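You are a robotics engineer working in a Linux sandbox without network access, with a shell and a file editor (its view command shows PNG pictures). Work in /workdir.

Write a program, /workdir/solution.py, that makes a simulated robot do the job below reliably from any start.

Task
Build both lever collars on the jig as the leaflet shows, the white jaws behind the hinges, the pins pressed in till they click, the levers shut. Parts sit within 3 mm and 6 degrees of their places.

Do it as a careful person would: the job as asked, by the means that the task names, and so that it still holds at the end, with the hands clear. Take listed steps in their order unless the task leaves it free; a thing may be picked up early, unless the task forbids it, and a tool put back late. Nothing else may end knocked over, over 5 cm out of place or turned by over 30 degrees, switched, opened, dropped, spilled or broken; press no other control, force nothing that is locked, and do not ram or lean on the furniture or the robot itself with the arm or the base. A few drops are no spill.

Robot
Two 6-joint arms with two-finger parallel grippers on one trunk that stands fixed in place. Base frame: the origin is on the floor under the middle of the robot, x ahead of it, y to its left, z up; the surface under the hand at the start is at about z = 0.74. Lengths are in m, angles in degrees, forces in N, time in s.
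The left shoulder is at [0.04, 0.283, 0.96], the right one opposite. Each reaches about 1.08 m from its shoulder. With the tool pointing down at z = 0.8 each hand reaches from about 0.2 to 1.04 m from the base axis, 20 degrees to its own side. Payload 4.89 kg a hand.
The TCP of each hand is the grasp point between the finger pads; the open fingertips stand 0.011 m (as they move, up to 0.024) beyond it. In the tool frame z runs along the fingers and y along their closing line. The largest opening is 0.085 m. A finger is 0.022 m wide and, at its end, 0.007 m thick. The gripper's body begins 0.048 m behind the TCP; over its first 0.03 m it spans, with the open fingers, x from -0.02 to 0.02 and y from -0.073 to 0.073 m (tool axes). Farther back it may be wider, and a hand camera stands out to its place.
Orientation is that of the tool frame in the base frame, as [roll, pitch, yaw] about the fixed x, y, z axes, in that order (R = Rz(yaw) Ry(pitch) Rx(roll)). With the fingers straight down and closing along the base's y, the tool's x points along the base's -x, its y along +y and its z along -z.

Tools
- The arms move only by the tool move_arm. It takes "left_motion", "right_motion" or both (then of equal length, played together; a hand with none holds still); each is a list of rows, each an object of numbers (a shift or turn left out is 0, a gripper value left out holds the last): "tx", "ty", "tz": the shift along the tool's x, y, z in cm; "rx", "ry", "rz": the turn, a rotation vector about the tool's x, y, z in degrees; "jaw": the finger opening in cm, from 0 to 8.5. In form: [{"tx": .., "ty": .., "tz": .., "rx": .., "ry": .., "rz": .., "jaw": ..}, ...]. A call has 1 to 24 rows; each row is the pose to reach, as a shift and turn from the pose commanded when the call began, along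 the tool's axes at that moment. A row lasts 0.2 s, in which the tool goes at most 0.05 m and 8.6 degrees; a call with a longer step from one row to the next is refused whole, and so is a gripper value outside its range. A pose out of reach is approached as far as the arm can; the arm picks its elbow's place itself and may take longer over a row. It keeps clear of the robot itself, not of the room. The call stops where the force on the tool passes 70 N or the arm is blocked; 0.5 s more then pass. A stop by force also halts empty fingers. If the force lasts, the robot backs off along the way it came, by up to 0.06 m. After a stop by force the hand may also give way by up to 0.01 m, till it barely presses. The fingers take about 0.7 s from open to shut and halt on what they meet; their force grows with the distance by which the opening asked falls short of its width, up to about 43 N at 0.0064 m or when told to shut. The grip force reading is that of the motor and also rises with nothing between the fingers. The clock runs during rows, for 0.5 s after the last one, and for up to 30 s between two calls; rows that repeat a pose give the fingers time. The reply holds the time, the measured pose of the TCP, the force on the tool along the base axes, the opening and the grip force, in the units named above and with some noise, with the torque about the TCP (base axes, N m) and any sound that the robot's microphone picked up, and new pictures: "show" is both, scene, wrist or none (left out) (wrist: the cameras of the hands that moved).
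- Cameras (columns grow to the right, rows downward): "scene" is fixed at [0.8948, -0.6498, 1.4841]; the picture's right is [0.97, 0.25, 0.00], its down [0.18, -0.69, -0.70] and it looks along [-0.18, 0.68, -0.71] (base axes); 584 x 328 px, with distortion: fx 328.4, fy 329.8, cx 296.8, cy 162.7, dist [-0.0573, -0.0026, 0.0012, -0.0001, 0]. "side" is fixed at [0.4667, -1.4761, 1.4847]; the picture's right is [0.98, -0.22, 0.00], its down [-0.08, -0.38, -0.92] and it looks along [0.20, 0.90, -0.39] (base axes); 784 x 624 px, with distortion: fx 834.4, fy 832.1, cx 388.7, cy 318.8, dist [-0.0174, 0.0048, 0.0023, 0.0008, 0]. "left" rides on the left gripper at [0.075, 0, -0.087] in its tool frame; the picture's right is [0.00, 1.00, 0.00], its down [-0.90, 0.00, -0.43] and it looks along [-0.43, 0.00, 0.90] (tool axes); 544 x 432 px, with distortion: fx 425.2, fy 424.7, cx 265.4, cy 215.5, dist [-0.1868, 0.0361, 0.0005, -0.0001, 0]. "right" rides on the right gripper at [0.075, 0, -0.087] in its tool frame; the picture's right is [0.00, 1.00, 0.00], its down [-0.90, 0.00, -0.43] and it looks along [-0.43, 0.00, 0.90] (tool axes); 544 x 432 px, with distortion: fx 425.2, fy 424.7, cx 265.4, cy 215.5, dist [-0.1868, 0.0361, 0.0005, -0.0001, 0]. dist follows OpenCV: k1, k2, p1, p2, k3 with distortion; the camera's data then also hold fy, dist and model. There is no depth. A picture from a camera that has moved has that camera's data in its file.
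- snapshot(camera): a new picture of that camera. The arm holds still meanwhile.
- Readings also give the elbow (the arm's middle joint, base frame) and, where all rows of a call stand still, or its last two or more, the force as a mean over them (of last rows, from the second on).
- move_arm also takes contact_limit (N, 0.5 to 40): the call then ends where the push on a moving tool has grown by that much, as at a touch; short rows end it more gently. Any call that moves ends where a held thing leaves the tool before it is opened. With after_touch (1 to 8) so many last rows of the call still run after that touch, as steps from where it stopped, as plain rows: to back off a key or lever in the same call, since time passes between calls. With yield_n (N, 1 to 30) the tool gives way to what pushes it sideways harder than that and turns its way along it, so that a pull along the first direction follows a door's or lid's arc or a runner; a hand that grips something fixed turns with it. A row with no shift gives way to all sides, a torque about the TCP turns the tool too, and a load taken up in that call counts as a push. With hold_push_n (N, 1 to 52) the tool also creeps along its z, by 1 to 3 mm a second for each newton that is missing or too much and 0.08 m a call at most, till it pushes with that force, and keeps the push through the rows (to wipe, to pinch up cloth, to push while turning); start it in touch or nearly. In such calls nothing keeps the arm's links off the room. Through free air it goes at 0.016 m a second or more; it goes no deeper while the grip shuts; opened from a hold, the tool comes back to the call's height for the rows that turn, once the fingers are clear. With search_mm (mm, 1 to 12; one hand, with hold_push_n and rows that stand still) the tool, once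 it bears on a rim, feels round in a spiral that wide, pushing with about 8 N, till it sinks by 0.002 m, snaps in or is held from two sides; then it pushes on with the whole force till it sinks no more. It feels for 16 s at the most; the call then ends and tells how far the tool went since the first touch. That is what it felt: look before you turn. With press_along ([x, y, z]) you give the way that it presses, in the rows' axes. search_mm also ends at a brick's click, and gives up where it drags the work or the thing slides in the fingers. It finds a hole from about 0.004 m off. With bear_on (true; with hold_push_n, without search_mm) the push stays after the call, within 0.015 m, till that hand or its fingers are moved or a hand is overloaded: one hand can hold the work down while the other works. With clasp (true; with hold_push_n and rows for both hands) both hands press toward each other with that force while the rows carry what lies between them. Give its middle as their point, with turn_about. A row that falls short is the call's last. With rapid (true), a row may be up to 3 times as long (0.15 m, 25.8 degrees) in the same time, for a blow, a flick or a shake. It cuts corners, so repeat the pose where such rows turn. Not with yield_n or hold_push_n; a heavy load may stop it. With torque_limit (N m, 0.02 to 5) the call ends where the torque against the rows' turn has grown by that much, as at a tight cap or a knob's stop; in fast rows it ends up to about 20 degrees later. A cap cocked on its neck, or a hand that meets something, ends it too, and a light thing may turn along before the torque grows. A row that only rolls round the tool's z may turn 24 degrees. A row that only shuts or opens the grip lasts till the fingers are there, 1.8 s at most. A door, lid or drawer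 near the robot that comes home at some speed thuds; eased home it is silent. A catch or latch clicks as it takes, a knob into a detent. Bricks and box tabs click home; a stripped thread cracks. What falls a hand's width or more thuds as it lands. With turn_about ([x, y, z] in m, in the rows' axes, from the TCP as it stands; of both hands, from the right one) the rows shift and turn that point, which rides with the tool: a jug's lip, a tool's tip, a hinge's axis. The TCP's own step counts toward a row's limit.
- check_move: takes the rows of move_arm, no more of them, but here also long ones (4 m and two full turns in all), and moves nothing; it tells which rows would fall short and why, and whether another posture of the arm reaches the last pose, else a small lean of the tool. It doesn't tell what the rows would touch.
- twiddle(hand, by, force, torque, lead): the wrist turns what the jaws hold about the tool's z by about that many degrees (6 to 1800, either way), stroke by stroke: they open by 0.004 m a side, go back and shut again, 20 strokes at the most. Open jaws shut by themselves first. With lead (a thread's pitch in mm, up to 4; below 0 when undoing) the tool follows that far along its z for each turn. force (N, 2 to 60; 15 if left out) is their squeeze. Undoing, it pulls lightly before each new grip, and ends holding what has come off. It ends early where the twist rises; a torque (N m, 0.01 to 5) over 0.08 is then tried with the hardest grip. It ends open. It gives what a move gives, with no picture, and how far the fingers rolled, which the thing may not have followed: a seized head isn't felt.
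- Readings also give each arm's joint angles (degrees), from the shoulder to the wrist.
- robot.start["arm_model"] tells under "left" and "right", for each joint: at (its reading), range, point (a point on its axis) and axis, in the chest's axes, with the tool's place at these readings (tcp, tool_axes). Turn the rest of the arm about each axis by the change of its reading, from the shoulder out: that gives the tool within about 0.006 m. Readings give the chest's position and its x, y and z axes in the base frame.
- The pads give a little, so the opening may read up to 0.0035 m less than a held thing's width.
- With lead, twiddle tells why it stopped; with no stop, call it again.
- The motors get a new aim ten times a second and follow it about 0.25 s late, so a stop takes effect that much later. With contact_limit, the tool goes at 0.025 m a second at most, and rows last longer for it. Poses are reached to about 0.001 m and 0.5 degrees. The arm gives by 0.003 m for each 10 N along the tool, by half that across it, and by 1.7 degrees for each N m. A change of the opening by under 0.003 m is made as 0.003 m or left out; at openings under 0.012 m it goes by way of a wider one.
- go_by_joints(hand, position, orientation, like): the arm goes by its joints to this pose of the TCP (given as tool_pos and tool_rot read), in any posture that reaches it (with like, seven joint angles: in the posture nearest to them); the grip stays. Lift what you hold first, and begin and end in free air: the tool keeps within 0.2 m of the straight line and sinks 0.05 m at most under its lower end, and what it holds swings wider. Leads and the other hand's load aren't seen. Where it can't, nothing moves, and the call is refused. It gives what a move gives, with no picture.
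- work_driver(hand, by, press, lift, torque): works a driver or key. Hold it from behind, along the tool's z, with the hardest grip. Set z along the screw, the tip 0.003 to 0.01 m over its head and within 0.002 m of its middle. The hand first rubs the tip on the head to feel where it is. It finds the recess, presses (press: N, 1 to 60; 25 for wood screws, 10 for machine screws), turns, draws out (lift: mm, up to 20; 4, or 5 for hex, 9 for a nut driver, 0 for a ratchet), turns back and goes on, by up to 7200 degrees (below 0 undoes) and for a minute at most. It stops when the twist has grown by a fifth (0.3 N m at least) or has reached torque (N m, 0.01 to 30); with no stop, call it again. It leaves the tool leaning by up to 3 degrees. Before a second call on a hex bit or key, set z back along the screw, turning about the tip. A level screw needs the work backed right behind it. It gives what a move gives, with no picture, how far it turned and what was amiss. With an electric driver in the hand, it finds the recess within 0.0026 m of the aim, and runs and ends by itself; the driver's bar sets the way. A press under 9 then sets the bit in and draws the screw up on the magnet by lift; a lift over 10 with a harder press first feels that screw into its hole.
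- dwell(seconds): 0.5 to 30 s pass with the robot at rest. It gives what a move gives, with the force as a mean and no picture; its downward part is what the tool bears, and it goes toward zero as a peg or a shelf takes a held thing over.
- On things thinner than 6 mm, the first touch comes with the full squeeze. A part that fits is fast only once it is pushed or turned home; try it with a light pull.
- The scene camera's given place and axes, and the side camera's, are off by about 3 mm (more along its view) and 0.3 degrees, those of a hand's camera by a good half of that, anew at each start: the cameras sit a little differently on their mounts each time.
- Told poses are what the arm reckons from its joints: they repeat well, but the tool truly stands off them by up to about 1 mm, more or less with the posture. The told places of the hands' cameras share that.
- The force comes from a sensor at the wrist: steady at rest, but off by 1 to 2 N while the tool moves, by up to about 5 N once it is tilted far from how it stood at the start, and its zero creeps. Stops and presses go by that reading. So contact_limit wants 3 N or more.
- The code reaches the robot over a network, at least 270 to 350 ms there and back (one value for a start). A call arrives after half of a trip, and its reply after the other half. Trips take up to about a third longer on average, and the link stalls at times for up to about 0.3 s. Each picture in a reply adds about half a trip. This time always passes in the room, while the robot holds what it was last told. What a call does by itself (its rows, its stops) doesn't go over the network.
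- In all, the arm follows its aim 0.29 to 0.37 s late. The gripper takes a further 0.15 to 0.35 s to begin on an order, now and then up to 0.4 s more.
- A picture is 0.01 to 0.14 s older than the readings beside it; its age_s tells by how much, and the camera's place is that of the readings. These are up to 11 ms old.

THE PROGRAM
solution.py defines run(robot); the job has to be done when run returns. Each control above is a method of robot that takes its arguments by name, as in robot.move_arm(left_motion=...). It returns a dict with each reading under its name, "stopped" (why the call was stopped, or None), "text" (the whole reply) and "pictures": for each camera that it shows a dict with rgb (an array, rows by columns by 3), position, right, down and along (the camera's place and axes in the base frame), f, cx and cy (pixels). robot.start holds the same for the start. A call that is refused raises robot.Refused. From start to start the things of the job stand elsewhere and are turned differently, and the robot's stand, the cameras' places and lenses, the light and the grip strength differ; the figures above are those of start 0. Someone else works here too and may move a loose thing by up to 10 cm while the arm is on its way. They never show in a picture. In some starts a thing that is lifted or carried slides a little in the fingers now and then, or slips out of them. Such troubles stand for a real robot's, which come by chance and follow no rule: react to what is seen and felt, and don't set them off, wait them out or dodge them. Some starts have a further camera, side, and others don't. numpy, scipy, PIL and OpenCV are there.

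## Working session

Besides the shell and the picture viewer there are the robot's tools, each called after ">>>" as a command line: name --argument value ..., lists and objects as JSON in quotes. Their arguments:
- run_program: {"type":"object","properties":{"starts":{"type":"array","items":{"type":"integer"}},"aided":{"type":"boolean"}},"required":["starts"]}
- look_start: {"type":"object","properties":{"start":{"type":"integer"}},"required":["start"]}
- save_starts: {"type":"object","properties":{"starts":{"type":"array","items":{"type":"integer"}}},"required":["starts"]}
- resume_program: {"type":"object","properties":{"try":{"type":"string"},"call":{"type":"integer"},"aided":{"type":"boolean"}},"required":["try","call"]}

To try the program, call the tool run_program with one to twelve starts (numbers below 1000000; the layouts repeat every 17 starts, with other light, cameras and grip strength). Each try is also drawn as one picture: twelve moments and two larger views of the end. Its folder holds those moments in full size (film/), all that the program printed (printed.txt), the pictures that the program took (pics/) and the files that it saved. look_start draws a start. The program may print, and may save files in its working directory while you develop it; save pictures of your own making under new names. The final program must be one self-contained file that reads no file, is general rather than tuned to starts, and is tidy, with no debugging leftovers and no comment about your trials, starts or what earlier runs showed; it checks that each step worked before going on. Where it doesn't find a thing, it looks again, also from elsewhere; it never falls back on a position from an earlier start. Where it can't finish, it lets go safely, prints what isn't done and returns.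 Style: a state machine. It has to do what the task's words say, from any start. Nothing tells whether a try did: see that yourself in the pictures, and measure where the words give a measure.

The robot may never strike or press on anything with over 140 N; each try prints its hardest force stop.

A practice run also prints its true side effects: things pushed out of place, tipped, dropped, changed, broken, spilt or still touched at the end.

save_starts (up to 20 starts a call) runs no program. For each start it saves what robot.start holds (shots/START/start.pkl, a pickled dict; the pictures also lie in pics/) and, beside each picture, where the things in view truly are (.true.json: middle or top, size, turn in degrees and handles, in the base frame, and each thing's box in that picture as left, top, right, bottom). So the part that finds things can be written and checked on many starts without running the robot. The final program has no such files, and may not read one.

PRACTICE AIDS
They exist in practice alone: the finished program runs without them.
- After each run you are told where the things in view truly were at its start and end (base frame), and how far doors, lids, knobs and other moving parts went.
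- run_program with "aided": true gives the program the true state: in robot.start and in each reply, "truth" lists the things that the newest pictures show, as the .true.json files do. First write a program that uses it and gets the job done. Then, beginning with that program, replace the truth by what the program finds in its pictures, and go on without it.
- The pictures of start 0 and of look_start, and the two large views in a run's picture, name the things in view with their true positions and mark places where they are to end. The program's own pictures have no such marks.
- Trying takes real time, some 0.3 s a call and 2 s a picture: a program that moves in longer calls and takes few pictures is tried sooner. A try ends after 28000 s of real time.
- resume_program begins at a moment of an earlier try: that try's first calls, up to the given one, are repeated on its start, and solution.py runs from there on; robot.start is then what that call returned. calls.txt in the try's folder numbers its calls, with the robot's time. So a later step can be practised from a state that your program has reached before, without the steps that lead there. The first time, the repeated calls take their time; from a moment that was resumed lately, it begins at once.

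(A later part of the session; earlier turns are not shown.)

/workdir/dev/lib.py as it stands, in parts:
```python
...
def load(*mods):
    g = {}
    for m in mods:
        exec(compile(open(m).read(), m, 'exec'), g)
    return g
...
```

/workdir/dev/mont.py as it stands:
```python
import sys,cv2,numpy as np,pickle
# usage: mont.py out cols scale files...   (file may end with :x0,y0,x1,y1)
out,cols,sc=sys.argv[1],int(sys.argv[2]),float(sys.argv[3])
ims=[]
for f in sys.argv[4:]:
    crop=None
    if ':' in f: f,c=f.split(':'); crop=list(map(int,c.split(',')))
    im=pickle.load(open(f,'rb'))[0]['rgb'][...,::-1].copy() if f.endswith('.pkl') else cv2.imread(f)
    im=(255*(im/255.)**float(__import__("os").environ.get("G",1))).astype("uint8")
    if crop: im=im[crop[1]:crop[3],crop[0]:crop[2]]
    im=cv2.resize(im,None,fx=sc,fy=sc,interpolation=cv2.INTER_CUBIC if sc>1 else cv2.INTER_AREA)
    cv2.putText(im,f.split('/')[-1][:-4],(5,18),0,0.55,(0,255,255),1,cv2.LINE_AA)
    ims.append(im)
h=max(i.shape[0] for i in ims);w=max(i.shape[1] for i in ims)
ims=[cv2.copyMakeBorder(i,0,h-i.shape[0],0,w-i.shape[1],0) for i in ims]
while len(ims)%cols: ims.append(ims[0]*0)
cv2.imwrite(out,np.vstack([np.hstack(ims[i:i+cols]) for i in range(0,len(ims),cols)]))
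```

```bash
cd /workdir; for d in runs/008_*; do echo $d; cat $d/log.txt | cut -c1-330; grep -v "\[\]$" $d/trace.txt | grep -i -E "sound|click|STOP" | cut -c1-300; done
```

```text
runs/008_start0
[3] right [-119.7 -279.9  950. ] [-0.1 -0.2 -0.2] 85.3 True
[6] left [-21.9 190.7 844.7] [ 0.1  0.1 -0.2] 85.3 True
[9] left [-22.2 190.7 784.8] [-0.2  0.3  0.1] 85.3 True
[10] ring w 74.89999999999999
[13] left [-22.2 189.8 824.2] [ 0.5  0.1 -1.7] 74.89999999999999 True
[16] left [  7.3  64.5 826.2] [-0.1  0.5 -0.9] 74.89999999999999 True
[17]    truth collar ring [ -1.  65. 811.] -180.0 0 [0.793, 0.829]
[20] left [  7.3  64.6 807.5] [ 0.8  0.2 -0.7] 74.89999999999999 True
[21] left [  7.6  64.9 799.1] [ 0.6 -0.2  0.3] 74.89999999999999 False
[22]    truth collar ring [ -1.  65. 784.] -180.0 0 [0.766, 0.802]
[26] left [  8.1  64.8 856.3] [ 0.4  0.4 -0.3] 84.8 True
[27]    truth collar ring [ -1.  65. 784.] -180.0 0 [0.766, 0.802]
[27]    truth collar jig [  0.   0. 762.] -90.0 0 [0.752, 0.771]
[28] [[ -0.53   0.76   0.37 754.4 ]
 [  0.62   0.65  -0.44 142.4 ]
 [ -0.58  -0.    -0.82 955.3 ]
 [  0.     0.     0.     1.  ]]
[32] right [ -48.  -170.8  795.5] [-0.1  0.2  0.1] 22.1 True
[33] pad w 6.8
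[34] right [ -48.6 -169.7  860.7] [-0.3  0.3 -0.3] 6.8 True
[36] right [-21.   64.9 861. ] [-0.3 -0.5  0.1] 6.8 True
[39] right [-21.1  65.1 849.2] [-0.3  0.5  0.9] 6.8 True
[42] right [-20.4  65.  827.9] [-0.6  0.   0.2] 6.8 True
[45] right [-20.6  64.9 875.5] [-0.7  0.1 -0.3] 12.0 True
[46]    truth clamp jaw [-20.  65. 786.] -180.0 0 [0.771, 0.802]
[50] right [ -48.6 -219.7  795.8] [-0.1  0.4  0.8] 22.1 True
[51] pad w 6.8
[52] right [ -47.4 -219.9  860.9] [-0.1  0.4 -0.6] 6.8 True
[53] right [ 29.6  52.  859.2] [-0.2 -0.5 -0.3] 6.8 True
[56] right [ 31.4  59.4 851.3] [-0.1  0.2  0.4] 6.8 True
[59] right [ 30.8  60.4 845.1] [-0.4 -0.4  1.4] 6.8 False
[61] [-7.  -6.6 78.8] [ 3.6 -1.   6.5] time: 112.1
left_tool_pos: [0.7544, 0.1415, 0.955]
left_tool_rot: [-179.9, 35.1, 130.3]
left_ft_force: [1.3, 0.3, 1.0]
left_mean force: [1.19, 0.39, 1.06]
left_wrist_torque: [0.0, 0.16, -0.12]
left_grip_width: 0.0848
left_gripper_force: 0.1
left_joint angles: [3.6, 28.5, 0.0, 96.3, 150.7, 65.5, -40.
[62] right [ 28.3  59.3 845. ] [-0.5  0.   0.1] 6.8 False
[64] right [ 29.3  60.2 852.3] [0.4 0.3 0.2] 12.0 True
[65]    truth rubber pad [  6.  58. 774.] 71.0 90 [0.77, 0.777]
[70] right [ -47.6 -270.   795.5] [0.  0.1 1.3] 22.1 True
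[71] pad w 6.8
[72] right [ -48.5 -270.   860.9] [-0.2  0.  -0.1] 6.8 True
[73] right [  5.5  92.9 859.2] [ 0.2 -0.3  0.1] 6.8 True
[76] right [  7.7  93.2 848.9] [-0.3 -0.3  0.8] 6.8 True
[79] right [  8.3  93.9 827.6] [-0.2  0.   0.4] 6.8 True
[82] right [  7.4  93.3 843. ] [0.1 0.1 0. ] 12.0 True
[83]    truth rubber pad [  9.  94. 786.] 90.0 0 [0.771, 0.802]
[87] right [ -47.2 -320.3  795.5] [-0.7 -0.2  0.6] 22.1 True
[88] pad w 6.8
[89] right [ -48.3 -319.8  860.3] [ 0.5  0.5 -0.3] 6.8 True
[90] right [  9.   36.2 861.5] [-0.5  0.   0.8] 6.8 True
[93] right [  7.9  36.8 849. ] [-0.2  0.   0.6] 6.8 True
[96] right [  8.2  35.8 827.9] [0.4 0.  1.3] 6.8 True
[99] right [  7.7  36.6 876. ] [-0.5 -0.1 -0.2] 12.0 True
[100]    truth rubber pad [  8.  36. 786.] -90.0 0 [0.771, 0.802]
[103] right [-120.  -279.4  950.3] [-0.3  0.   0.5] 12.0 True
[103] 138.0 140.15868325307542
[112] lever w 6.8
[114]    truth cam lever [108. 280. 815.] -180.0 0 [0.802, 0.827]
[120]    truth cam lever [-60.  35. 784.] 150.0 1 [0.772, 0.797]
[121] True [0.14 0.27 0.  ] [ 0.   0.1 -0.3]
[123]    truth cam lever [-38.  36. 784.] 150.0 1 [0.771, 0.797]
[126]    truth cam lever [-38.  36. 784.] 150.0 0 [0.771, 0.796]
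[132] right [  87.8 -269.3  813. ] [ 0.  -0.1  0.4] 29.9 True
[133] pin w 12.5
[134] right [  87.9 -269.9  892.8] [ 0.1 -0.4 -0.2] 12.5 True
[135] right [-37.8  65.1 890.9] [-0.2 -0.3  0.2] 12.5 True
[138] right [-39.   64.8 865.8] [-0.6  0.2 -0.1] 12.5 True
[141] right [-38.4  64.9 848.6] [-0.3  0.2  1.1] 12.5 False
[142]    truth hinge pin [-38.  65. 810.] -90.0 1 [0.788, 0.833]
[142]    truth cam lever [-38.  36. 784.] 150.0 0 [0.771, 0.796]
[143] [  0.    0.6 842.1] [0.1 0.1 0.7] time: 254.3
left_tool_pos: [0.7548, 0.1402, 0.9553]
left_tool_rot: [-179.8, 34.5, 130.3]
left_ft_force: [1.1, 0.4, 1.1]
left_mean force: [0.88, 0.3, 1.13]
left_wrist_torque: [-0.01, 0.15, -0.12]
left_grip_width: 0.0848
left_gripper_force: 0.1
left_joint angles: [3.8, 28.6, 0.0, 95.8, 149.7, 65.8, -4
[144] right [-38.5  65.6 842.1] [0.3 0.4 1. ] 12.5 False
[145]    truth hinge pin [-38.  65. 804.] -90.0 2 [0.782, 0.826]
[145]    truth cam lever [-38.  36. 784.] 150.0 0 [0.771, 0.796]
[147] right [-38.2  65.1 870.1] [-0.8 -0.3 -0.5] 19.5 True
[148]    truth hinge pin [-38.  65. 804.] -90.0 1 [0.782, 0.826]
[151] right [-38.7  65.1 849.7] [-0.8 -0.1  1.3] 0.0 False
[152] [  0.2   0.3 849.4] [-0.5 -0.7  8.8]
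[153] [  0.5   0.4 847.7] [-2.  -1.2 21.4]
[154] [  0.8   0.3 834.7] [-5.7 -3.9 34.6]
[155] [  1.    0.4 834.6] [-9.2 -5.9 50.1]
[158] right [-38.1  64.8 880.5] [-0.6 -0.3 -0.1] 0.0 True
[160]    truth hinge pin [-38.  65. 789.] -90.0 0 [0.767, 0.811]
[160]    truth cam lever [-38.  36. 784.] 150.0 0 [0.771, 0.796]
[160]    truth collar ring [  0.  65. 784.] 180.0 0 [0.766, 0.802]
[160]    truth collar jig [  0.   0. 762.] -90.0 0 [0.752, 0.771]
[161] [-0.1 -0.2  1.3]
[163] 20 True [-0.6 -0.1  0.3]
[163]    truth cam lever [-35.  37. 784.] 158.0 0 [0.771, 0.796]
[163]    truth collar jig [  0.   0. 762.] -90.0 0 [0.752, 0.771]
[165] 10 True [-0.9 -0.1  0.3]
[165]    truth cam lever [-30.  38. 784.] 167.0 0 [0.771, 0.796]
[165]    truth collar jig [  0.   0. 762.] -90.0 0 [0.752, 0.771]
[167] 4 True [-0.8 -0.5  0. ]
[167]    truth cam lever [-27.  39. 784.] 174.0 1 [0.771, 0.796]
[167]    truth collar jig [  0.   0. 762.] -90.0 0 [0.752, 0.771]
[169] 2 True [-0.9 -0.5  0.5]
[169]    truth cam lever [-27.  39. 784.] 175.0 1 [0.771, 0.796]
[169]    truth collar jig [  0.   0. 762.] -90.0 0 [0.752, 0.771]
[171] 0 True [-0.5 -0.4  0.2]
[171]    truth cam lever [-25.  40. 784.] 177.0 0 [0.771, 0.796]
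[171]    truth collar jig [  0.   0. 762.] -90.0 0 [0.752, 0.771]
[173] -2 True [-0.9 -0.1  1.2]
[173]    truth cam lever [-25.  40. 784.] 179.0 1 [0.771, 0.796]
[173]    truth collar jig [  0.   0. 762.] -90.0 0 [0.752, 0.771]
[175] -4 True [-0.4 -0.1  0.2]
[175]    truth cam lever [-24.  41. 784.] -179.0 1 [0.771, 0.796]
[175]    truth collar jig [  0.   0. 762.] -90.0 0 [0.752, 0.771]
[177] -6 True [-0.5 -0.5  0.4]
[177]    truth cam lever [-23.  42. 784.] -177.0 1 [0.771, 0.796]
[177]    truth collar jig [  0.   0. 762.] -90.0 0 [0.752, 0.771]
[179]    truth cam lever [-23.  41. 784.] -177.0 0 [0.771, 0.796]
[179]    truth collar ring [  0.  65. 784.] 180.0 0 [0.766, 0.802]
[179]    truth collar jig [  0.   0. 762.] -90.0 0 [0.752, 0.771]
[21] t32.2 move_arm l p[834.6  44.9 799.1] r[-179.9, 0.1, 179.9] F[0.6, -0.2, 0.3] w74.9 g42.7 {'contact_limit': 4} STOP stopped in row 12 (left hand): the force on the tool changed by as much as was asked; the  
[59] t94.0 move_arm r p[857.8  40.4 845.1] r[-178.8, 0.2, -90.1] F[-0.4, -0.4, 1.4] w6.8 g41.9 {'contact_limit': 4} STOP stopped in row 8 (right hand): the force on the tool changed by as much as was asked; the  
[62] t113.8 move_arm r p[855.3  39.3 845. ] r[-178.9, 0.1, -90.0] F[-0.5, 0.0, 0.1] w6.8 g42.5 {'contact_limit': 4} STOP stopped in row 4 (right hand): the force on the tool changed by as much as was asked; the  
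[141] t249.4 move_arm r p[788.6  44.9 848.6] r[-180.0, 0.1, -180.0] F[-0.3, 0.2, 1.1] w12.5 g42.8 {'contact_limit': 6} STOP stopped in row 12 (right hand): the force on the tool changed by as much as was asked; the 
[143] t254.3 move_arm r p[788.5  45.6 842.1] r[-179.7, 0.0, 179.9] F[0.1, 0.1, 0.7] w12.5 g42.8 {'hold_push_n': 8, 'search_mm': 3} STOP stopped in row 5 (right hand): it sank and bears again, or is held from two sides; the com ['the right tool went since the first touch: [-0.0001, 0.0007, -0.0062]']
[144] t256.0 move_arm r p[788.5  45.6 842.1] r[-179.7, 0.0, 179.9] F[0.3, 0.4, 1.0] w12.5 g42.7 {'contact_limit': 6} STOP stopped in row 4 (right hand): the force on the tool changed by as much as was asked; the  
[151] t267.1 move_arm r p[788.3  45.1 849.7] r[-179.7, 0.1, 180.0] F[-0.8, -0.1, 1.3] w0.0 g34.6 {'contact_limit': 4} STOP stopped in row 4 (right hand): the force on the tool changed by as much as was asked; the  
runs/008_start3
[1] right [-119.9 -279.8  950.2] [-0.3 -0.4 -0.1] 85.2 True
[4] left [-21.3 189.5 844.9] [ 0.2 -0.1 -0.7] 85.2 True
[7] left [-22.9 189.8 784. ] [ 0.5  0.  -0.2] 85.2 True
[8] ring w 74.80000000000001
[10] left [-21.7 190.1 824.1] [ 0.2  0.  -1.5] 74.80000000000001 True
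[13] left [  7.8  65.2 825.6] [ 0.2  0.6 -0.8] 74.80000000000001 True
[14]    truth collar ring [  0.  65. 811.] 180.0 0 [0.793, 0.829]
[17] left [  8.1  65.6 806.6] [-0.1  0.3 -0.4] 74.80000000000001 True
[18] left [  8.2  65.2 798.2] [-0.3  0.9  0.3] 74.80000000000001 False
[19]    truth collar ring [  0.  65. 784.] 180.0 0 [0.766, 0.802]
[21] left [  8.   65.  855.9] [ 0.4  0.2 -0.3] 85.2 True
[22]    truth collar ring [  0.  65. 784.] 180.0 0 [0.766, 0.802]
[22]    truth collar jig [  0.   0. 762.] -90.0 0 [0.752, 0.771]
[23] [[ -0.53   0.77   0.37 704.8 ]
 [  0.63   0.64  -0.44  90.5 ]
 [ -0.57   0.    -0.82 956.  ]
 [  0.     0.     0.     1.  ]]
[27] right [ -48.1 -170.8  795.7] [0.  0.1 0.3] 22.4 True
[28] pad w 7.1000000000000005
[29] right [ -47.8 -169.7  860. ] [-0.1  0.5 -0.9] 7.1000000000000005 True
[31] right [-20.3  65.5 861.1] [-0.3 -0.4 -0.5] 7.1000000000000005 True
[34] right [-20.5  64.7 848. ] [-0.1 -0.1  0. ] 7.1000000000000005 True
[37] right [-20.5  64.9 845.6] [-0.2  0.1  0.6] 7.1000000000000005 False
[39] [ 0.3 -1.  59.9] [-0.1  0.5 -0.5] time: 62.2
left_tool_pos: [0.7047, 0.0906, 0.956]
left_tool_rot: [-180.0, 34.8, 130.0]
left_ft_force: [-0.3, -1.2, -1.2]
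left_mean force: [-0.44, -1.08, -1.1]
left_wrist_torque: [0.07, -0.08, 0.08]
left_grip_width: 0.0852
left_gripper_force: 0.0
left_joint angles: [9.0, 25.4, 0.0, 101.5, 154.5, 68.0
[40] right [-20.8  63.9 828.1] [-0.1 -0.1 -0.7] 7.1000000000000005 True
[42] right [-19.6  65.1 876.2] [ 0.2 -0.1 -1.1] 12.1 True
[43]    truth clamp jaw [-21.  66. 786.] 180.0 0 [0.771, 0.802]
[47] right [ -48.2 -219.5  795.5] [0.4 0.1 0.1] 21.9 True
[48] pad w 6.8
[49] right [ -48.9 -220.5  860.6] [-0.1  0.1 -0.4] 6.8 True
[50] right [ 36.3  64.4 860.7] [-0.2 -0.1 -0.2] 6.8 True
[52] right [ 36.5  65.2 848.4] [-0.1 -0.5 -0.4] 6.8 True
[55] right [ 36.6  64.8 827.6] [0.6 0.  0.6] 6.8 True
[58] right [ 36.8  65.  876.1] [ 0.2  0.  -0.5] 12.1 True
[59]    truth rubber pad [ 36.  65. 786.] 1.0 0 [0.771, 0.802]
[64] right [ -48.  -269.6  795. ] [-0.1  0.3 -0.4] 21.9 True
[65] pad w 6.8
[66] right [ -48.3 -270.2  860.6] [ 0.   0.5 -0.5] 6.8 True
[67] right [  6.6  93.9 862.6] [ 0.2 -0.2 -0.3] 6.8 True
[70] right [  8.   93.2 847.8] [-0.3  0.2  0.2] 6.8 True
[73] right [  8.3  93.7 828. ] [-0.1  0.1  0.2] 6.8 True
[76] right [  8.7  93.8 876. ] [ 0.1  0.2 -0.6] 12.1 True
[77]    truth rubber pad [  9.  94. 786.] 90.0 0 [0.771, 0.802]
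[80] right [ -47.9 -320.   795.2] [-0.2 -0.2  0.1] 21.9 True
[81] pad w 6.8
[82] right [ -47.8 -318.8  860.8] [-0.1 -0.2 -0.7] 6.8 True
[83] right [  7.2  35.7 859.9] [ 0.3 -0.2  0.2] 6.8 True
[86] right [  7.6  36.9 848.2] [-0.1  0.   0.3] 6.8 True
[89] right [  7.2  36.1 827.9] [0.1 0.1 0. ] 6.8 True
[92] right [  9.2  36.6 875.3] [-0.4  0.4 -1. ] 12.1 True
[93]    truth rubber pad [  8.  37. 786.] -91.0 0 [0.771, 0.802]
[96] right [-119.2 -280.2  949.5] [-0.5  0.7  0. ] 12.1 True
[96] 138.0 150.29628150994688
[101] lever w 7.1000000000000005
[103]    truth cam lever [107. 180. 815.] 180.0 2 [0.801, 0.828]
[109]    truth cam lever [-60.  35. 784.] 150.0 1 [0.771, 0.797]
[110] True [0.04 0.27 0.1 ] [-0.3 -0.3 -0.3]
[115]    truth cam lever [-39.  36. 785.] 150.0 1 [0.772, 0.797]
[118]    truth cam lever [-38.  34. 783.] 150.0 5 [0.768, 0.798]
[123] right [  87.7 -270.3  813.8] [-0.2  0.5 -0.8] 29.9 True
[124] pin w 12.4
[125] right [  88.2 -269.5  892.7] [ 0.   0.1 -0.7] 12.4 True
[126] right [-39.8  64.1 889.5] [ 0.1 -0.2 -0.2] 12.4 True
[129] right [-38.5  65.8 865.5] [-0.3  0.1 -0.2] 12.4 True
[132] right [-38.7  65.2 857.5] [-0.2  0.4  1. ] 12.4 False
[133]    truth hinge pin [-39.  65. 818.] -107.0 1 [0.796, 0.84]
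[133]    truth cam lever [-38.  34. 784.] 149.0 0 [0.771, 0.796]
[134] [  0.2  -2.  854.8] [1.9 2.2 6. ] time: 221.8
left_tool_pos: [0.705, 0.0916, 0.9553]
left_tool_rot: [-179.6, 35.0, 130.1]
left_ft_force: [-1.3, -1.6, -0.8]
left_mean force: [-1.16, -1.56, -0.79]
left_wrist_torque: [0.16, -0.19, 0.2]
left_grip_width: 0.0852
left_gripper_force: 0.0
left_joint angles: [8.7, 25.5, 0.0, 101.7, 154.8, 67.
[135] right [-38.8  62.5 854.6] [0.2 0.6 0.7] 12.1 False
[136]    truth hinge pin [-39.  63. 818.] -100.0 2 [0.796, 0.84]
[136]    truth cam lever [-38.  32. 784.] 151.0 1 [0.771, 0.796]
[140] right [-38.8  65.1 869.7] [ 0.2  0.3 -0.3] 20.1 True
[141]    truth hinge pin [-33.  62. 817.] -107.0 20 [0.794, 0.84]
[143] right [-38.4  65.3 863.4] [0.2 0.5 0.4] 0.0 False
[144] [  0.4   0.5 863. ] [ 0.  -0.1  9.5]
[145] [  1.4   0.2 862.5] [-0.9 -0.8 20. ]
[146] [  3.    1.5 861.7] [-1.3 -0.6 35.5]
[147] [  5.8   1.3 860.9] [ 2.4 -1.6 50.4]
[150] right [-38.3  65.8 880.5] [-0.1  0.1 -1. ] 0.0 True
[152]    truth hinge pin [-33.  61. 817.] -107.0 22 [0.794, 0.84]
[152]    truth cam lever [-37.  31. 784.] 150.0 0 [0.771, 0.796]
[152]    truth collar ring [ -1.  65. 784.] -179.0 0 [0.766, 0.802]
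[152]    truth collar jig [  0.   0. 762.] -90.0 0 [0.752, 0.771]
[153] [0.1 0.  0.2]
[155] 20 True [-0.2  0.4 -0.3]
[155]    truth cam lever [-32.  31. 784.] 159.0 1 [0.77, 0.797]
[155]    truth collar jig [  0.   0. 762.] -90.0 0 [0.752, 0.771]
[157] 10 True [-0.7  0.  -0.1]
[157]    truth cam lever [-28.  34. 784.] 170.0 1 [0.771, 0.796]
[157]    truth collar jig [  0.   0. 762.] -90.0 0 [0.752, 0.771]
[159] 4 True [-0.1  0.3 -0.7]
[159]    truth cam lever [-24.  35. 784.] 178.0 1 [0.771, 0.797]
[159]    truth collar jig [  0.   0. 762.] -90.0 0 [0.752, 0.771]
[161] 2 True [ 0.1  0.  -0.2]
[161]    truth cam lever [-24.  36. 784.] -180.0 0 [0.771, 0.796]
[161]    truth collar jig [  0.   0. 762.] -90.0 0 [0.752, 0.771]
[163] 0 True [-0.2  0.3 -0.6]
[163]    truth cam lever [-23.  37. 784.] -177.0 1 [0.771, 0.797]
[163]    truth collar jig [  0.   0. 762.] -90.0 0 [0.752, 0.771]
[165] -2 True [-0.1 -0.1 -0.4]
[165]    truth cam lever [-23.  37. 784.] -176.0 0 [0.771, 0.796]
[165]    truth collar jig [  0.   0. 762.] -90.0 0 [0.752, 0.771]
[167] -4 True [-0.1  0.   0.3]
[167]    truth cam lever [-21.  38. 784.] -173.0 1 [0.771, 0.796]
[167]    truth collar jig [  0.   0. 762.] -90.0 0 [0.752, 0.771]
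[169] -6 True [-0.7 -0.3 -0.1]
[169]    truth cam lever [-20.  39. 784.] -173.0 0 [0.771, 0.796]
[169]    truth collar jig [  0.   0. 762.] -90.0 0 [0.752, 0.771]
[171]    truth cam lever [-20.  39. 784.] -173.0 0 [0.771, 0.796]
[171]    truth collar ring [  0.  65. 784.] -179.0 0 [0.766, 0.802]
[171]    truth collar jig [  0.   0. 762.] -90.0 0 [0.752, 0.771]
[18] t25.7 move_arm l p[785.2  -4.8 798.2] r[179.9, -0.1, -180.0] F[-0.3, 0.9, 0.3] w74.8 g29.2 {'contact_limit': 4} STOP stopped in row 11 (left hand): the force on the tool changed by as much as was asked; the  
[37] t57.4 move_arm r p[756.5  -5.1 845.6] r[180.0, 0.3, -90.0] F[-0.2, 0.1, 0.6] w7.1 g30.1 {'contact_limit': 4} STOP stopped in row 5 (right hand): the force on the tool changed by as much as was asked; the  
[39] t62.2 move_arm r p[756.8  -6.  825.9] r[179.9, -0.2, -90.1] F[-0.1, 0.5, -0.5] w7.1 g30.2 {'hold_push_n': 6, 'search_mm': 3} STOP stopped in row 5 (right hand): it sank and bears again, or is held from two sides; the com ['the right tool went since the first touch: [-0.0001, -0.0008, -0.0194]']
[132] t203.7 move_arm r p[738.3  -4.8 857.5] r[-179.7, 0.3, -179.9] F[-0.2, 0.4, 1.0] w12.4 g29.9 {'contact_limit': 6} STOP stopped in row 9 (right hand): the force on the tool changed by as much as was asked; the  
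[135] t223.3 move_arm r p[738.2  -7.5 854.6] r[179.8, 0.5, -179.8] F[0.2, 0.6, 0.7] w12.1 g29.9 {'contact_limit': 6} STOP stopped in row 4 (right hand): the force on the tool changed by as much as was asked; the  
[143] t233.6 move_arm r p[738.6  -4.7 863.4] r[179.6, 0.1, -179.8] F[0.2, 0.5, 0.4] w0.0 g23.3 {'contact_limit': 4} STOP stopped in row 7 (right hand): the force on the tool changed by as much as was asked; the  
```

```bash
cd /workdir; sed -n '53,56p;152,155p' runs/008_start0/trace.txt | cut -c1-600; sed -n '67,69p' runs/008_start3/trace.txt | cut -c1-500
```

```text
[53] t86.7 move_arm r p[856.6  32.  859.2] r[-179.7, 0.0, -89.6] F[-0.2, -0.5, -0.3] w6.8 g42.6   
[54] t88.0 move_arm r p[856.7  34.2 857.2] r[-179.4, 0.0, -89.6] F[-0.5, 0.3, 0.4] w6.8 g42.1   
[55] t89.2 move_arm r p[857.7  35.9 855.2] r[-179.2, 0.2, -90.1] F[-0.5, 0.0, 0.4] w6.8 g42.5   
[56] t90.4 move_arm r p[858.4  39.4 851.3] r[-178.7, 0.2, -90.1] F[-0.1, 0.2, 0.4] w6.8 g42.0   
[152] t270.3 move_arm r p[788.7  45.3 849.4] r[-179.8, 0.3, 179.9] F[-0.5, -0.7, 8.8] w0.0 g32.6 {'hold_push_n': 10}  
[153] t273.5 move_arm r p[789.   45.4 847.7] r[-179.8, 0.4, 179.9] F[-2.0, -1.2, 21.4] w0.0 g32.8 {'hold_push_n': 20}  
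[154] t276.7 move_arm r p[789.3  45.3 834.7] r[-179.8, 0.5, -180.0] F[-5.7, -3.9, 34.6] w0.0 g33.2 {'hold_push_n': 35}  ['heard: snap']
[155] t279.9 move_arm r p[789.5  45.4 834.6] r[-179.9, 0.7, 179.9] F[-9.2, -5.9, 50.1] w0.0 g33.2 {'hold_push_n': 50}  
[67] t108.4 move_arm r p[783.6  23.9 862.6] r[179.6, 0.3, -179.7] F[0.2, -0.2, -0.3] w6.8 g29.8   
[68] t109.5 move_arm r p[785.   23.4 848.9] r[-179.9, 0.1, -179.8] F[0.0, 0.2, 0.4] w6.8 g29.7   
[69] t110.7 move_arm r p[785.   23.3 848.8] r[-179.9, 0.1, -179.8] F[-0.1, 0.5, 0.3] w6.8 g29.3   
```

View /workdir/runs/008_start0/film.png

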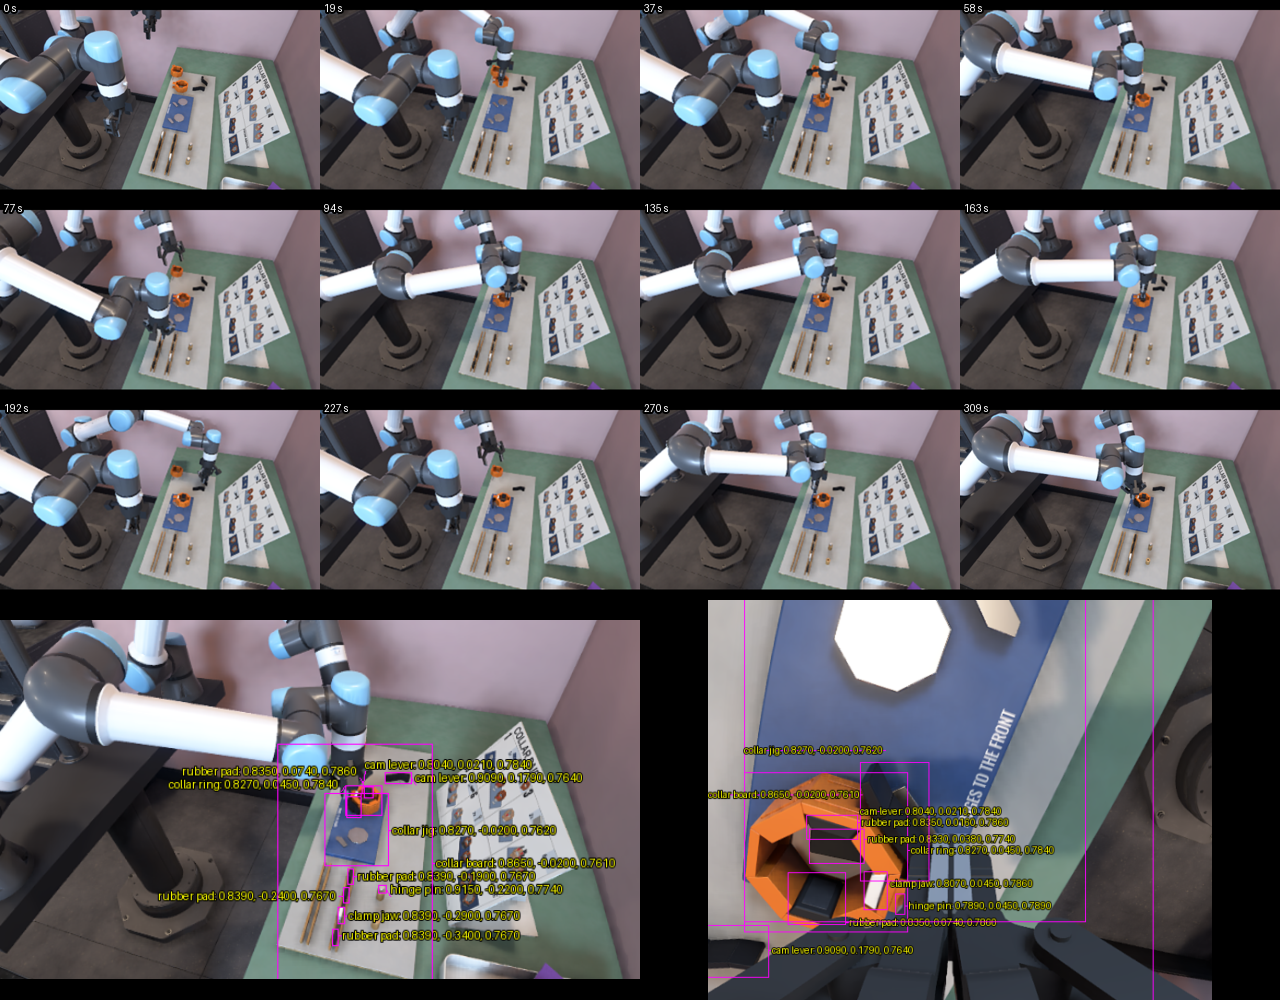

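```bash
cd /workdir
python - <<'E'
import pickle,json
s=pickle.load(open('shots/0/start.pkl','rb'))
print(s.keys()); print(json.dumps(s['arm_model'])[:2500])
import numpy as np
for k in range(17):
    s=pickle.load(open(f'shots/{k}/start.pkl','rb')); print(k,s['chest position'],s['chest axes'][0],s['left_tool_pos'],s['right_tool_pos'])
E
python dev/mont.py v/a.png 4 0.7 $(for k in $(seq 0 15); do echo shots/$k/pics/000_left.png; done)
```

```text
dict_keys(['stopped', 'text', 'time', 'left_tool_pos', 'left_tool_rot', 'left_ft_force', 'left_wrist_torque', 'left_grip_width', 'left_gripper_force', 'left_joint angles', 'left_elbow', 'right_tool_pos', 'right_tool_rot', 'right_ft_force', 'right_wrist_torque', 'right_grip_width', 'right_gripper_force', 'right_joint angles', 'right_elbow', 'chest position', 'chest axes', 'pictures', 'arm_model'])
{"left": {"at": [8.35, 13.1, 0.0, 86.51, 99.59, 90.01, 8.21], "range": [[-170.0, 170.0], [-95.0, 112.0], [0.0, 0.0], [2.0, 164.0], [-66.0, 273.0], [-170.0, 170.0], [-175.0, 175.0]], "point": [[0.06, 0.42, 0.0], [0.04, 0.2835, 0.0], [0.04, 0.2835, 0.0], [0.1543, 0.3991, 0.4139], [0.5367, 0.343, 0.3485], [0.5183, 0.2173, 0.3485], [0.6172, 0.2028, 0.2485]], "axis": [[0.0, 0.0, -1.0], [0.1452, 0.9894, 0.0], [0.0, 0.0, 0.0], [0.1452, 0.9894, 0.0], [-0.1452, -0.9894, 0.0], [0.9894, -0.1452, -0.0004], [0.0003, -0.0002, 1.0]], "slides": [false, false, false, false, false, false, false], "tcp": [0.6171, 0.2028, 0.1064], "tool_axes": [[-1.0, 0.0025, 0.0003], [0.0025, 1.0, 0.0002], [-0.0003, 0.0002, -1.0]]}, "right": {"at": [-4.03, 18.49, 0.0, 87.88, 106.35, 90.01, -3.98], "range": [[-170.0, 170.0], [-95.0, 112.0], [0.0, 0.0], [2.0, 164.0], [-66.0, 273.0], [-170.0, 170.0], [-175.0, 175.0]], "point": [[0.06, -0.42, 0.0], [0.0697, -0.2823, 0.0], [0.0697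, -0.2823, 0.0], [0.1949, -0.4225, 0.4031], [0.5701, -0.4489, 0.2926], [0.579, -0.3222, 0.2926], [0.6788, -0.3293, 0.1926]], "axis": [[0.0, 0.0, 1.0], [0.0702, 0.9975, 0.0], [0.0, 0.0, 0.0], [0.0702, 0.9975, 0.0], [-0.0702, -0.9975, 0.0], [-0.9975, 0.0702, 0.0003], [-0.0003, -0.0002, -1.0]], "slides": [false, false, false, false, false, false, false], "tcp": [0.6787, -0.3293, 0.0505], "tool_axes": [[-1.0, 0.0008, 0.0003], [0.0008, 1.0, -0.0002], [-0.0003, -0.0002, -1.0]]}}
0 [0.0001, 0.0, 0.96] [1.0, -0.0002, 0.0] [0.6171, 0.2027, 1.0664] [0.6786, -0.3295, 1.0106]
1 [-0.0, 0.0001, 0.96] [1.0, -0.0002, 0.0] [0.5741, 0.2685, 1.0218] [0.7047, -0.3933, 1.0288]
2 [0.0, -0.0, 0.96] [1.0, -0.0002, 0.0] [0.6011, 0.1598, 1.0509] [0.6557, -0.3511, 0.9994]
3 [0.0, -0.0, 0.9601] [1.0, 0.0, 0.0] [0.6473, 0.1794, 1.0108] [0.4892, -0.3374, 1.0218]
4 [-0.0001, 0.0001, 0.96] [1.0, -0.0002, 0.0] [0.524, 0.1989, 1.024] [0.7238, -0.3315, 1.0019]
5 [0.0001, -0.0, 0.96] [1.0, -0.0002, 0.0] [0.6134, 0.2718, 1.0839] [0.5472, -0.2411, 1.0102]
6 [0.0001, 0.0, 0.96] [1.0, -0.0002, 0.0] [0.5666, 0.2527, 0.9937] [0.5223, -0.2041, 1.0056]
7 [0.0001, -0.0001, 0.9601] [1.0, -0.0002, 0.0] [0.5826, 0.1914, 1.0359] [0.5702, -0.3078, 1.0434]
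8 [0.0, 0.0001, 0.96] [1.0, -0.0002, 0.0] [0.6489, 0.2192, 1.0864] [0.5707, -0.3227, 1.0505]
9 [0.0002, -0.0001, 0.96] [1.0, 0.0, 0.0] [0.5203, 0.2082, 0.9957] [0.6074, -0.3582, 1.0451]
10 [-0.0001, 0.0001, 0.9599] [1.0, -0.0002, 0.0] [0.6525, 0.2396, 1.0799] [0.5141, -0.2233, 1.082]
11 [0.0001, -0.0001, 0.9599] [1.0, -0.0002, 0.0] [0.6703, 0.2185, 1.0102] [0.5133, -0.2248, 1.0705]
12 [0.0001, -0.0, 0.9601] [1.0, 0.0, 0.0] [0.5396, 0.1519, 1.0466] [0.657, -0.3499, 1.087]
13 [-0.0001, 0.0001, 0.96] [1.0, -0.0002, 0.0] [0.694, 0.2003, 0.9986] [0.6175, -0.3008, 0.9951]
14 [-0.0, 0.0, 0.96] [1.0, 0.0, 0.0] [0.5851, 0.1023, 1.0855] [0.5488, -0.412, 1.0243]
15 [0.0002, -0.0002, 0.9599] [1.0, -0.0002, 0.0] [0.5457, 0.1286, 1.0357] [0.6828, -0.2878, 1.0246]
16 [0.0003, 0.0001, 0.96] [1.0, -0.0002, 0.0] [0.6155, 0.2621, 1.0616] [0.6888, -0.3916, 1.0215]
```

View /workdir/v/a.png

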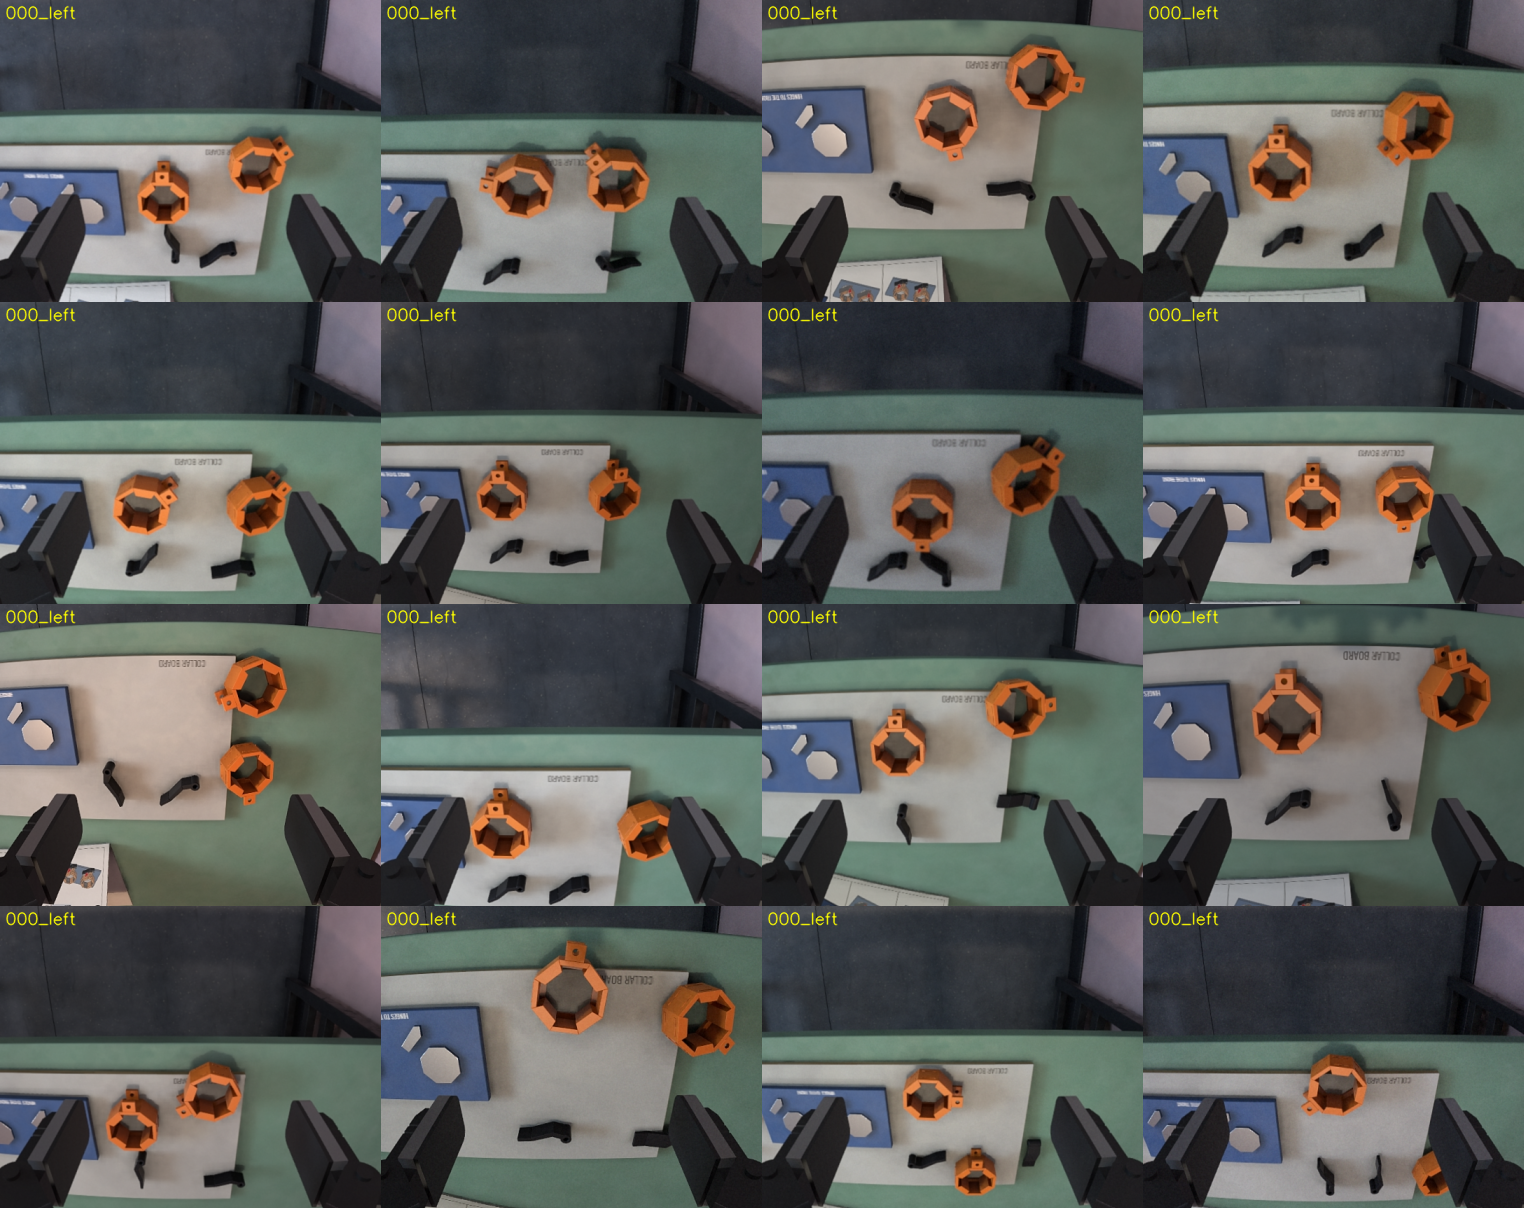

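```bash
cd /workdir; grep -E "^\s*(53|54)\b" runs/008_start0/calls.txt | cut -c1-300; python - <<'E'
import pickle,numpy as np
for n in (57,58,60):
    try:
        p,R=pickle.load(open(f'runs/008_start0/c{n:03d}.pk','rb')); print(n,R['right_tool_pos'],R['right_joint angles'])
    except Exception as e: print(e)
E
ls shots/*/pics/000_side.png | tr '\n' ' '; python dev/mont.py v/a.png 4 0.68 $(for k in 0 2 3 5 6 8 9 10 11 12 13 14; do echo shots/$k/pics/000_scene.png; done)
```

```text
53 86.7 s move_arm
54 88.0 s move_arm
57 [0.8584, 0.0394, 0.8513] [21.6, 80.0, 0.0, 1.7, 82.9, 90.2, -68.3]
58 [0.8584, 0.0394, 0.8513] [21.6, 80.0, 0.0, 1.7, 82.9, 90.2, -68.3]
60 [0.8578, 0.0404, 0.8451] [21.7, 78.6, 0.0, 5.4, 85.2, 90.3, -68.2]
shots/0/pics/000_side.png shots/1/pics/000_side.png shots/10/pics/000_side.png shots/11/pics/000_side.png shots/12/pics/000_side.png shots/13/pics/000_side.png shots/14/pics/000_side.png shots/15/pics/000_side.png shots/16/pics/000_side.png shots/2/pics/000_side.png shots/3/pics/000_side.png shots/4/pics/000_side.png shots/5/pics/000_side.png shots/6/pics/000_side.png shots/7/pics/000_side.png shots/8/pics/000_side.png shots/9/pics/000_side.png 
```

View /workdir/v/a.png

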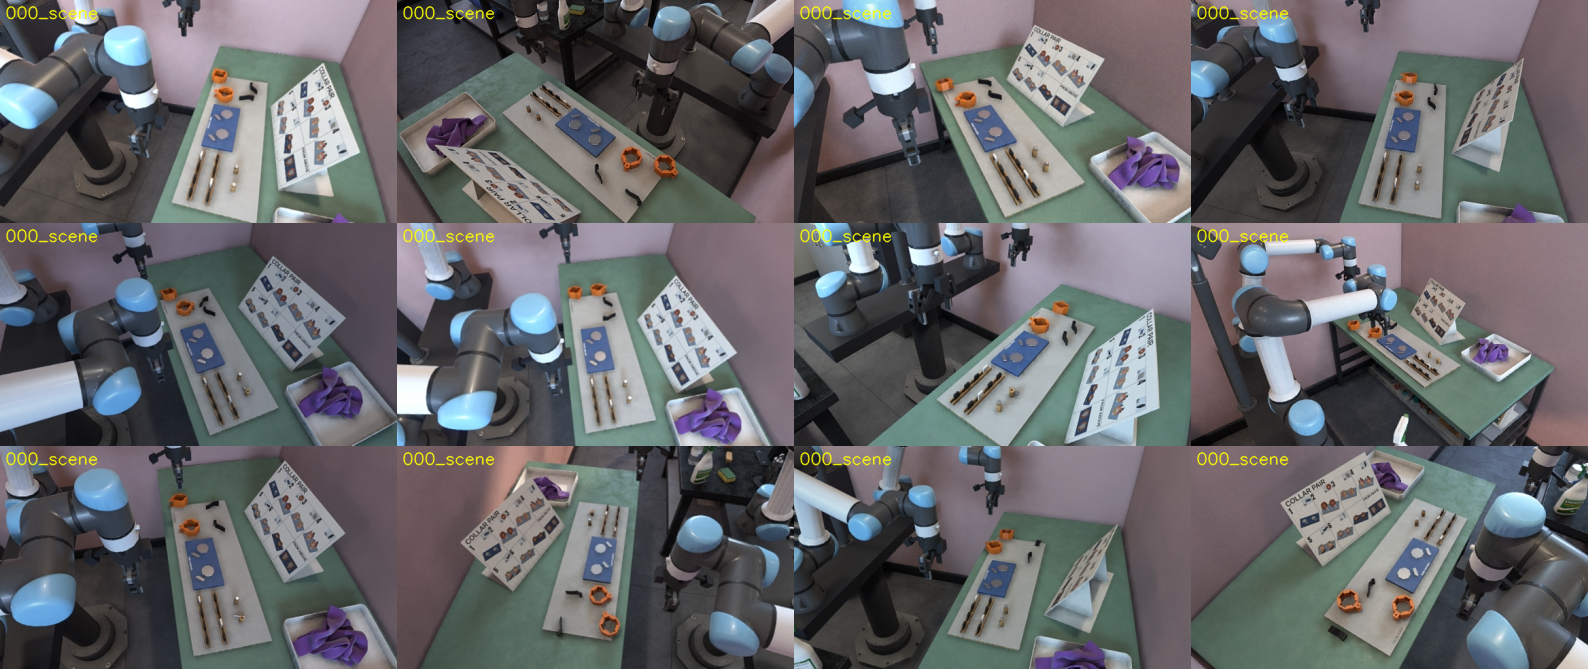

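```bash
cd /workdir; cat dev/e3.py | sed -n 1,40p | cut -c1-220; G=0.6 python dev/mont.py v/a.png 3 0.95 runs/004_start9/fing{0,1,2,3,4}.pkl runs/004_start9/own30.pkl
```

```text
def run(robot):
    b = Bot(robot); A = b.Rr
    np.set_printoptions(precision=2, suppress=True)
    cp, cR = A.p, A.R
    def mv(p, R=None, hold=0, n=None, tag='', **kw):
        nonlocal cp, cR
        R = cR if R is None else R
        d = cR.T @ (np.array(p) - cp); rv = Rot.from_matrix(cR.T @ R).as_rotvec(degrees=True)
        n = n or int(max(1, np.ceil(np.linalg.norm(d) / .04), np.ceil(np.linalg.norm(rv) / 8)))
        rows = [dict(zip(('tx', 'ty', 'tz', 'rx', 'ry', 'rz'), map(float, np.r_[d * i / n * 100, rv * i / n]))) for i in list(range(1, n + 1)) + [n] * hold]
        r = b.call('move_arm', right_motion=rows, **kw); cp, cR = np.array(p, float), R
        rep(tag); return r
    def rep(tag):
        print(f'{tag:12s}', b.last['time'], 'dp', (A.p - cp) * 1000, 'dr', Rot.from_matrix(A.R @ cR.T).as_rotvec(degrees=True), 'F', A.F, b.last['right_wrist_torque'], b.last['stopped'])
    P = np.array([0.86, -0.15, 0.85])
    mv(P, DOWN, tag='long')
    for k in range(3): b.call('dwell', seconds=0.5); rep('dwell')
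    for k in range(4): mv(cp + [0.0003, 0, 0], tag='x+.3')
    for k in range(4): mv(cp + [-0.0003, 0, 0], tag='x-.3')
    for k in range(3): mv(cp + [0, 0.0005, 0], tag='y+.5')
    for k in range(3): mv(cp + [0, -0.0005, 0], tag='y-.5')
    mv(cp + [0, 0, 0.02], tag='up20'); mv(cp + [0, 0, -0.02], n=5, tag='dn20'); mv(cp + [0, 0, -0.02], n=10, hold=3, tag='dn20')
    mv(cp, Rz(90) @ DOWN, tag='yaw90'); b.call('dwell', seconds=1); rep('dwell')
    mv(cp, DOWN, hold=5, tag='yaw0')
    A.jaw(0.0); rep('shut'); print(A.w)
    r = mv([0.86, -0.15, 0.765], n=15, contact_limit=4, tag='touch'); print(A.p, r['text'].split('\n')[-3:])
    cp, cR = A.p, A.R
    b.call('dwell', seconds=1); rep('dwell')
    mv(cp, tag='zero'); mv(cp + [0, 0, 0.01], tag='up10')
    for k in range(4): mv(cp + [0, 0, -0.003 if k == 0 else -0.003], hold=2, tag='dn3')
    for k in range(3): mv(cp + [0, 0, -0.001], hold=2, tag='dn1')
    mv(cp + [0, 0, 0.015], tag='up15')
    r = mv(cp + [0, 0, -0.015], n=20, contact_limit=3, tag='touch'); print(A.p); cp, cR = A.p, A.R
    mv(cp + [0, 0, 0.01], tag='up10')
    r = mv(cp, n=10, hold_push_n=10, tag='push'); print(A.p, r['text'].split('\n')[-3:]); cp, cR = A.p, A.R
    mv(cp + [0, 0, 0.05], tag='up50')
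```

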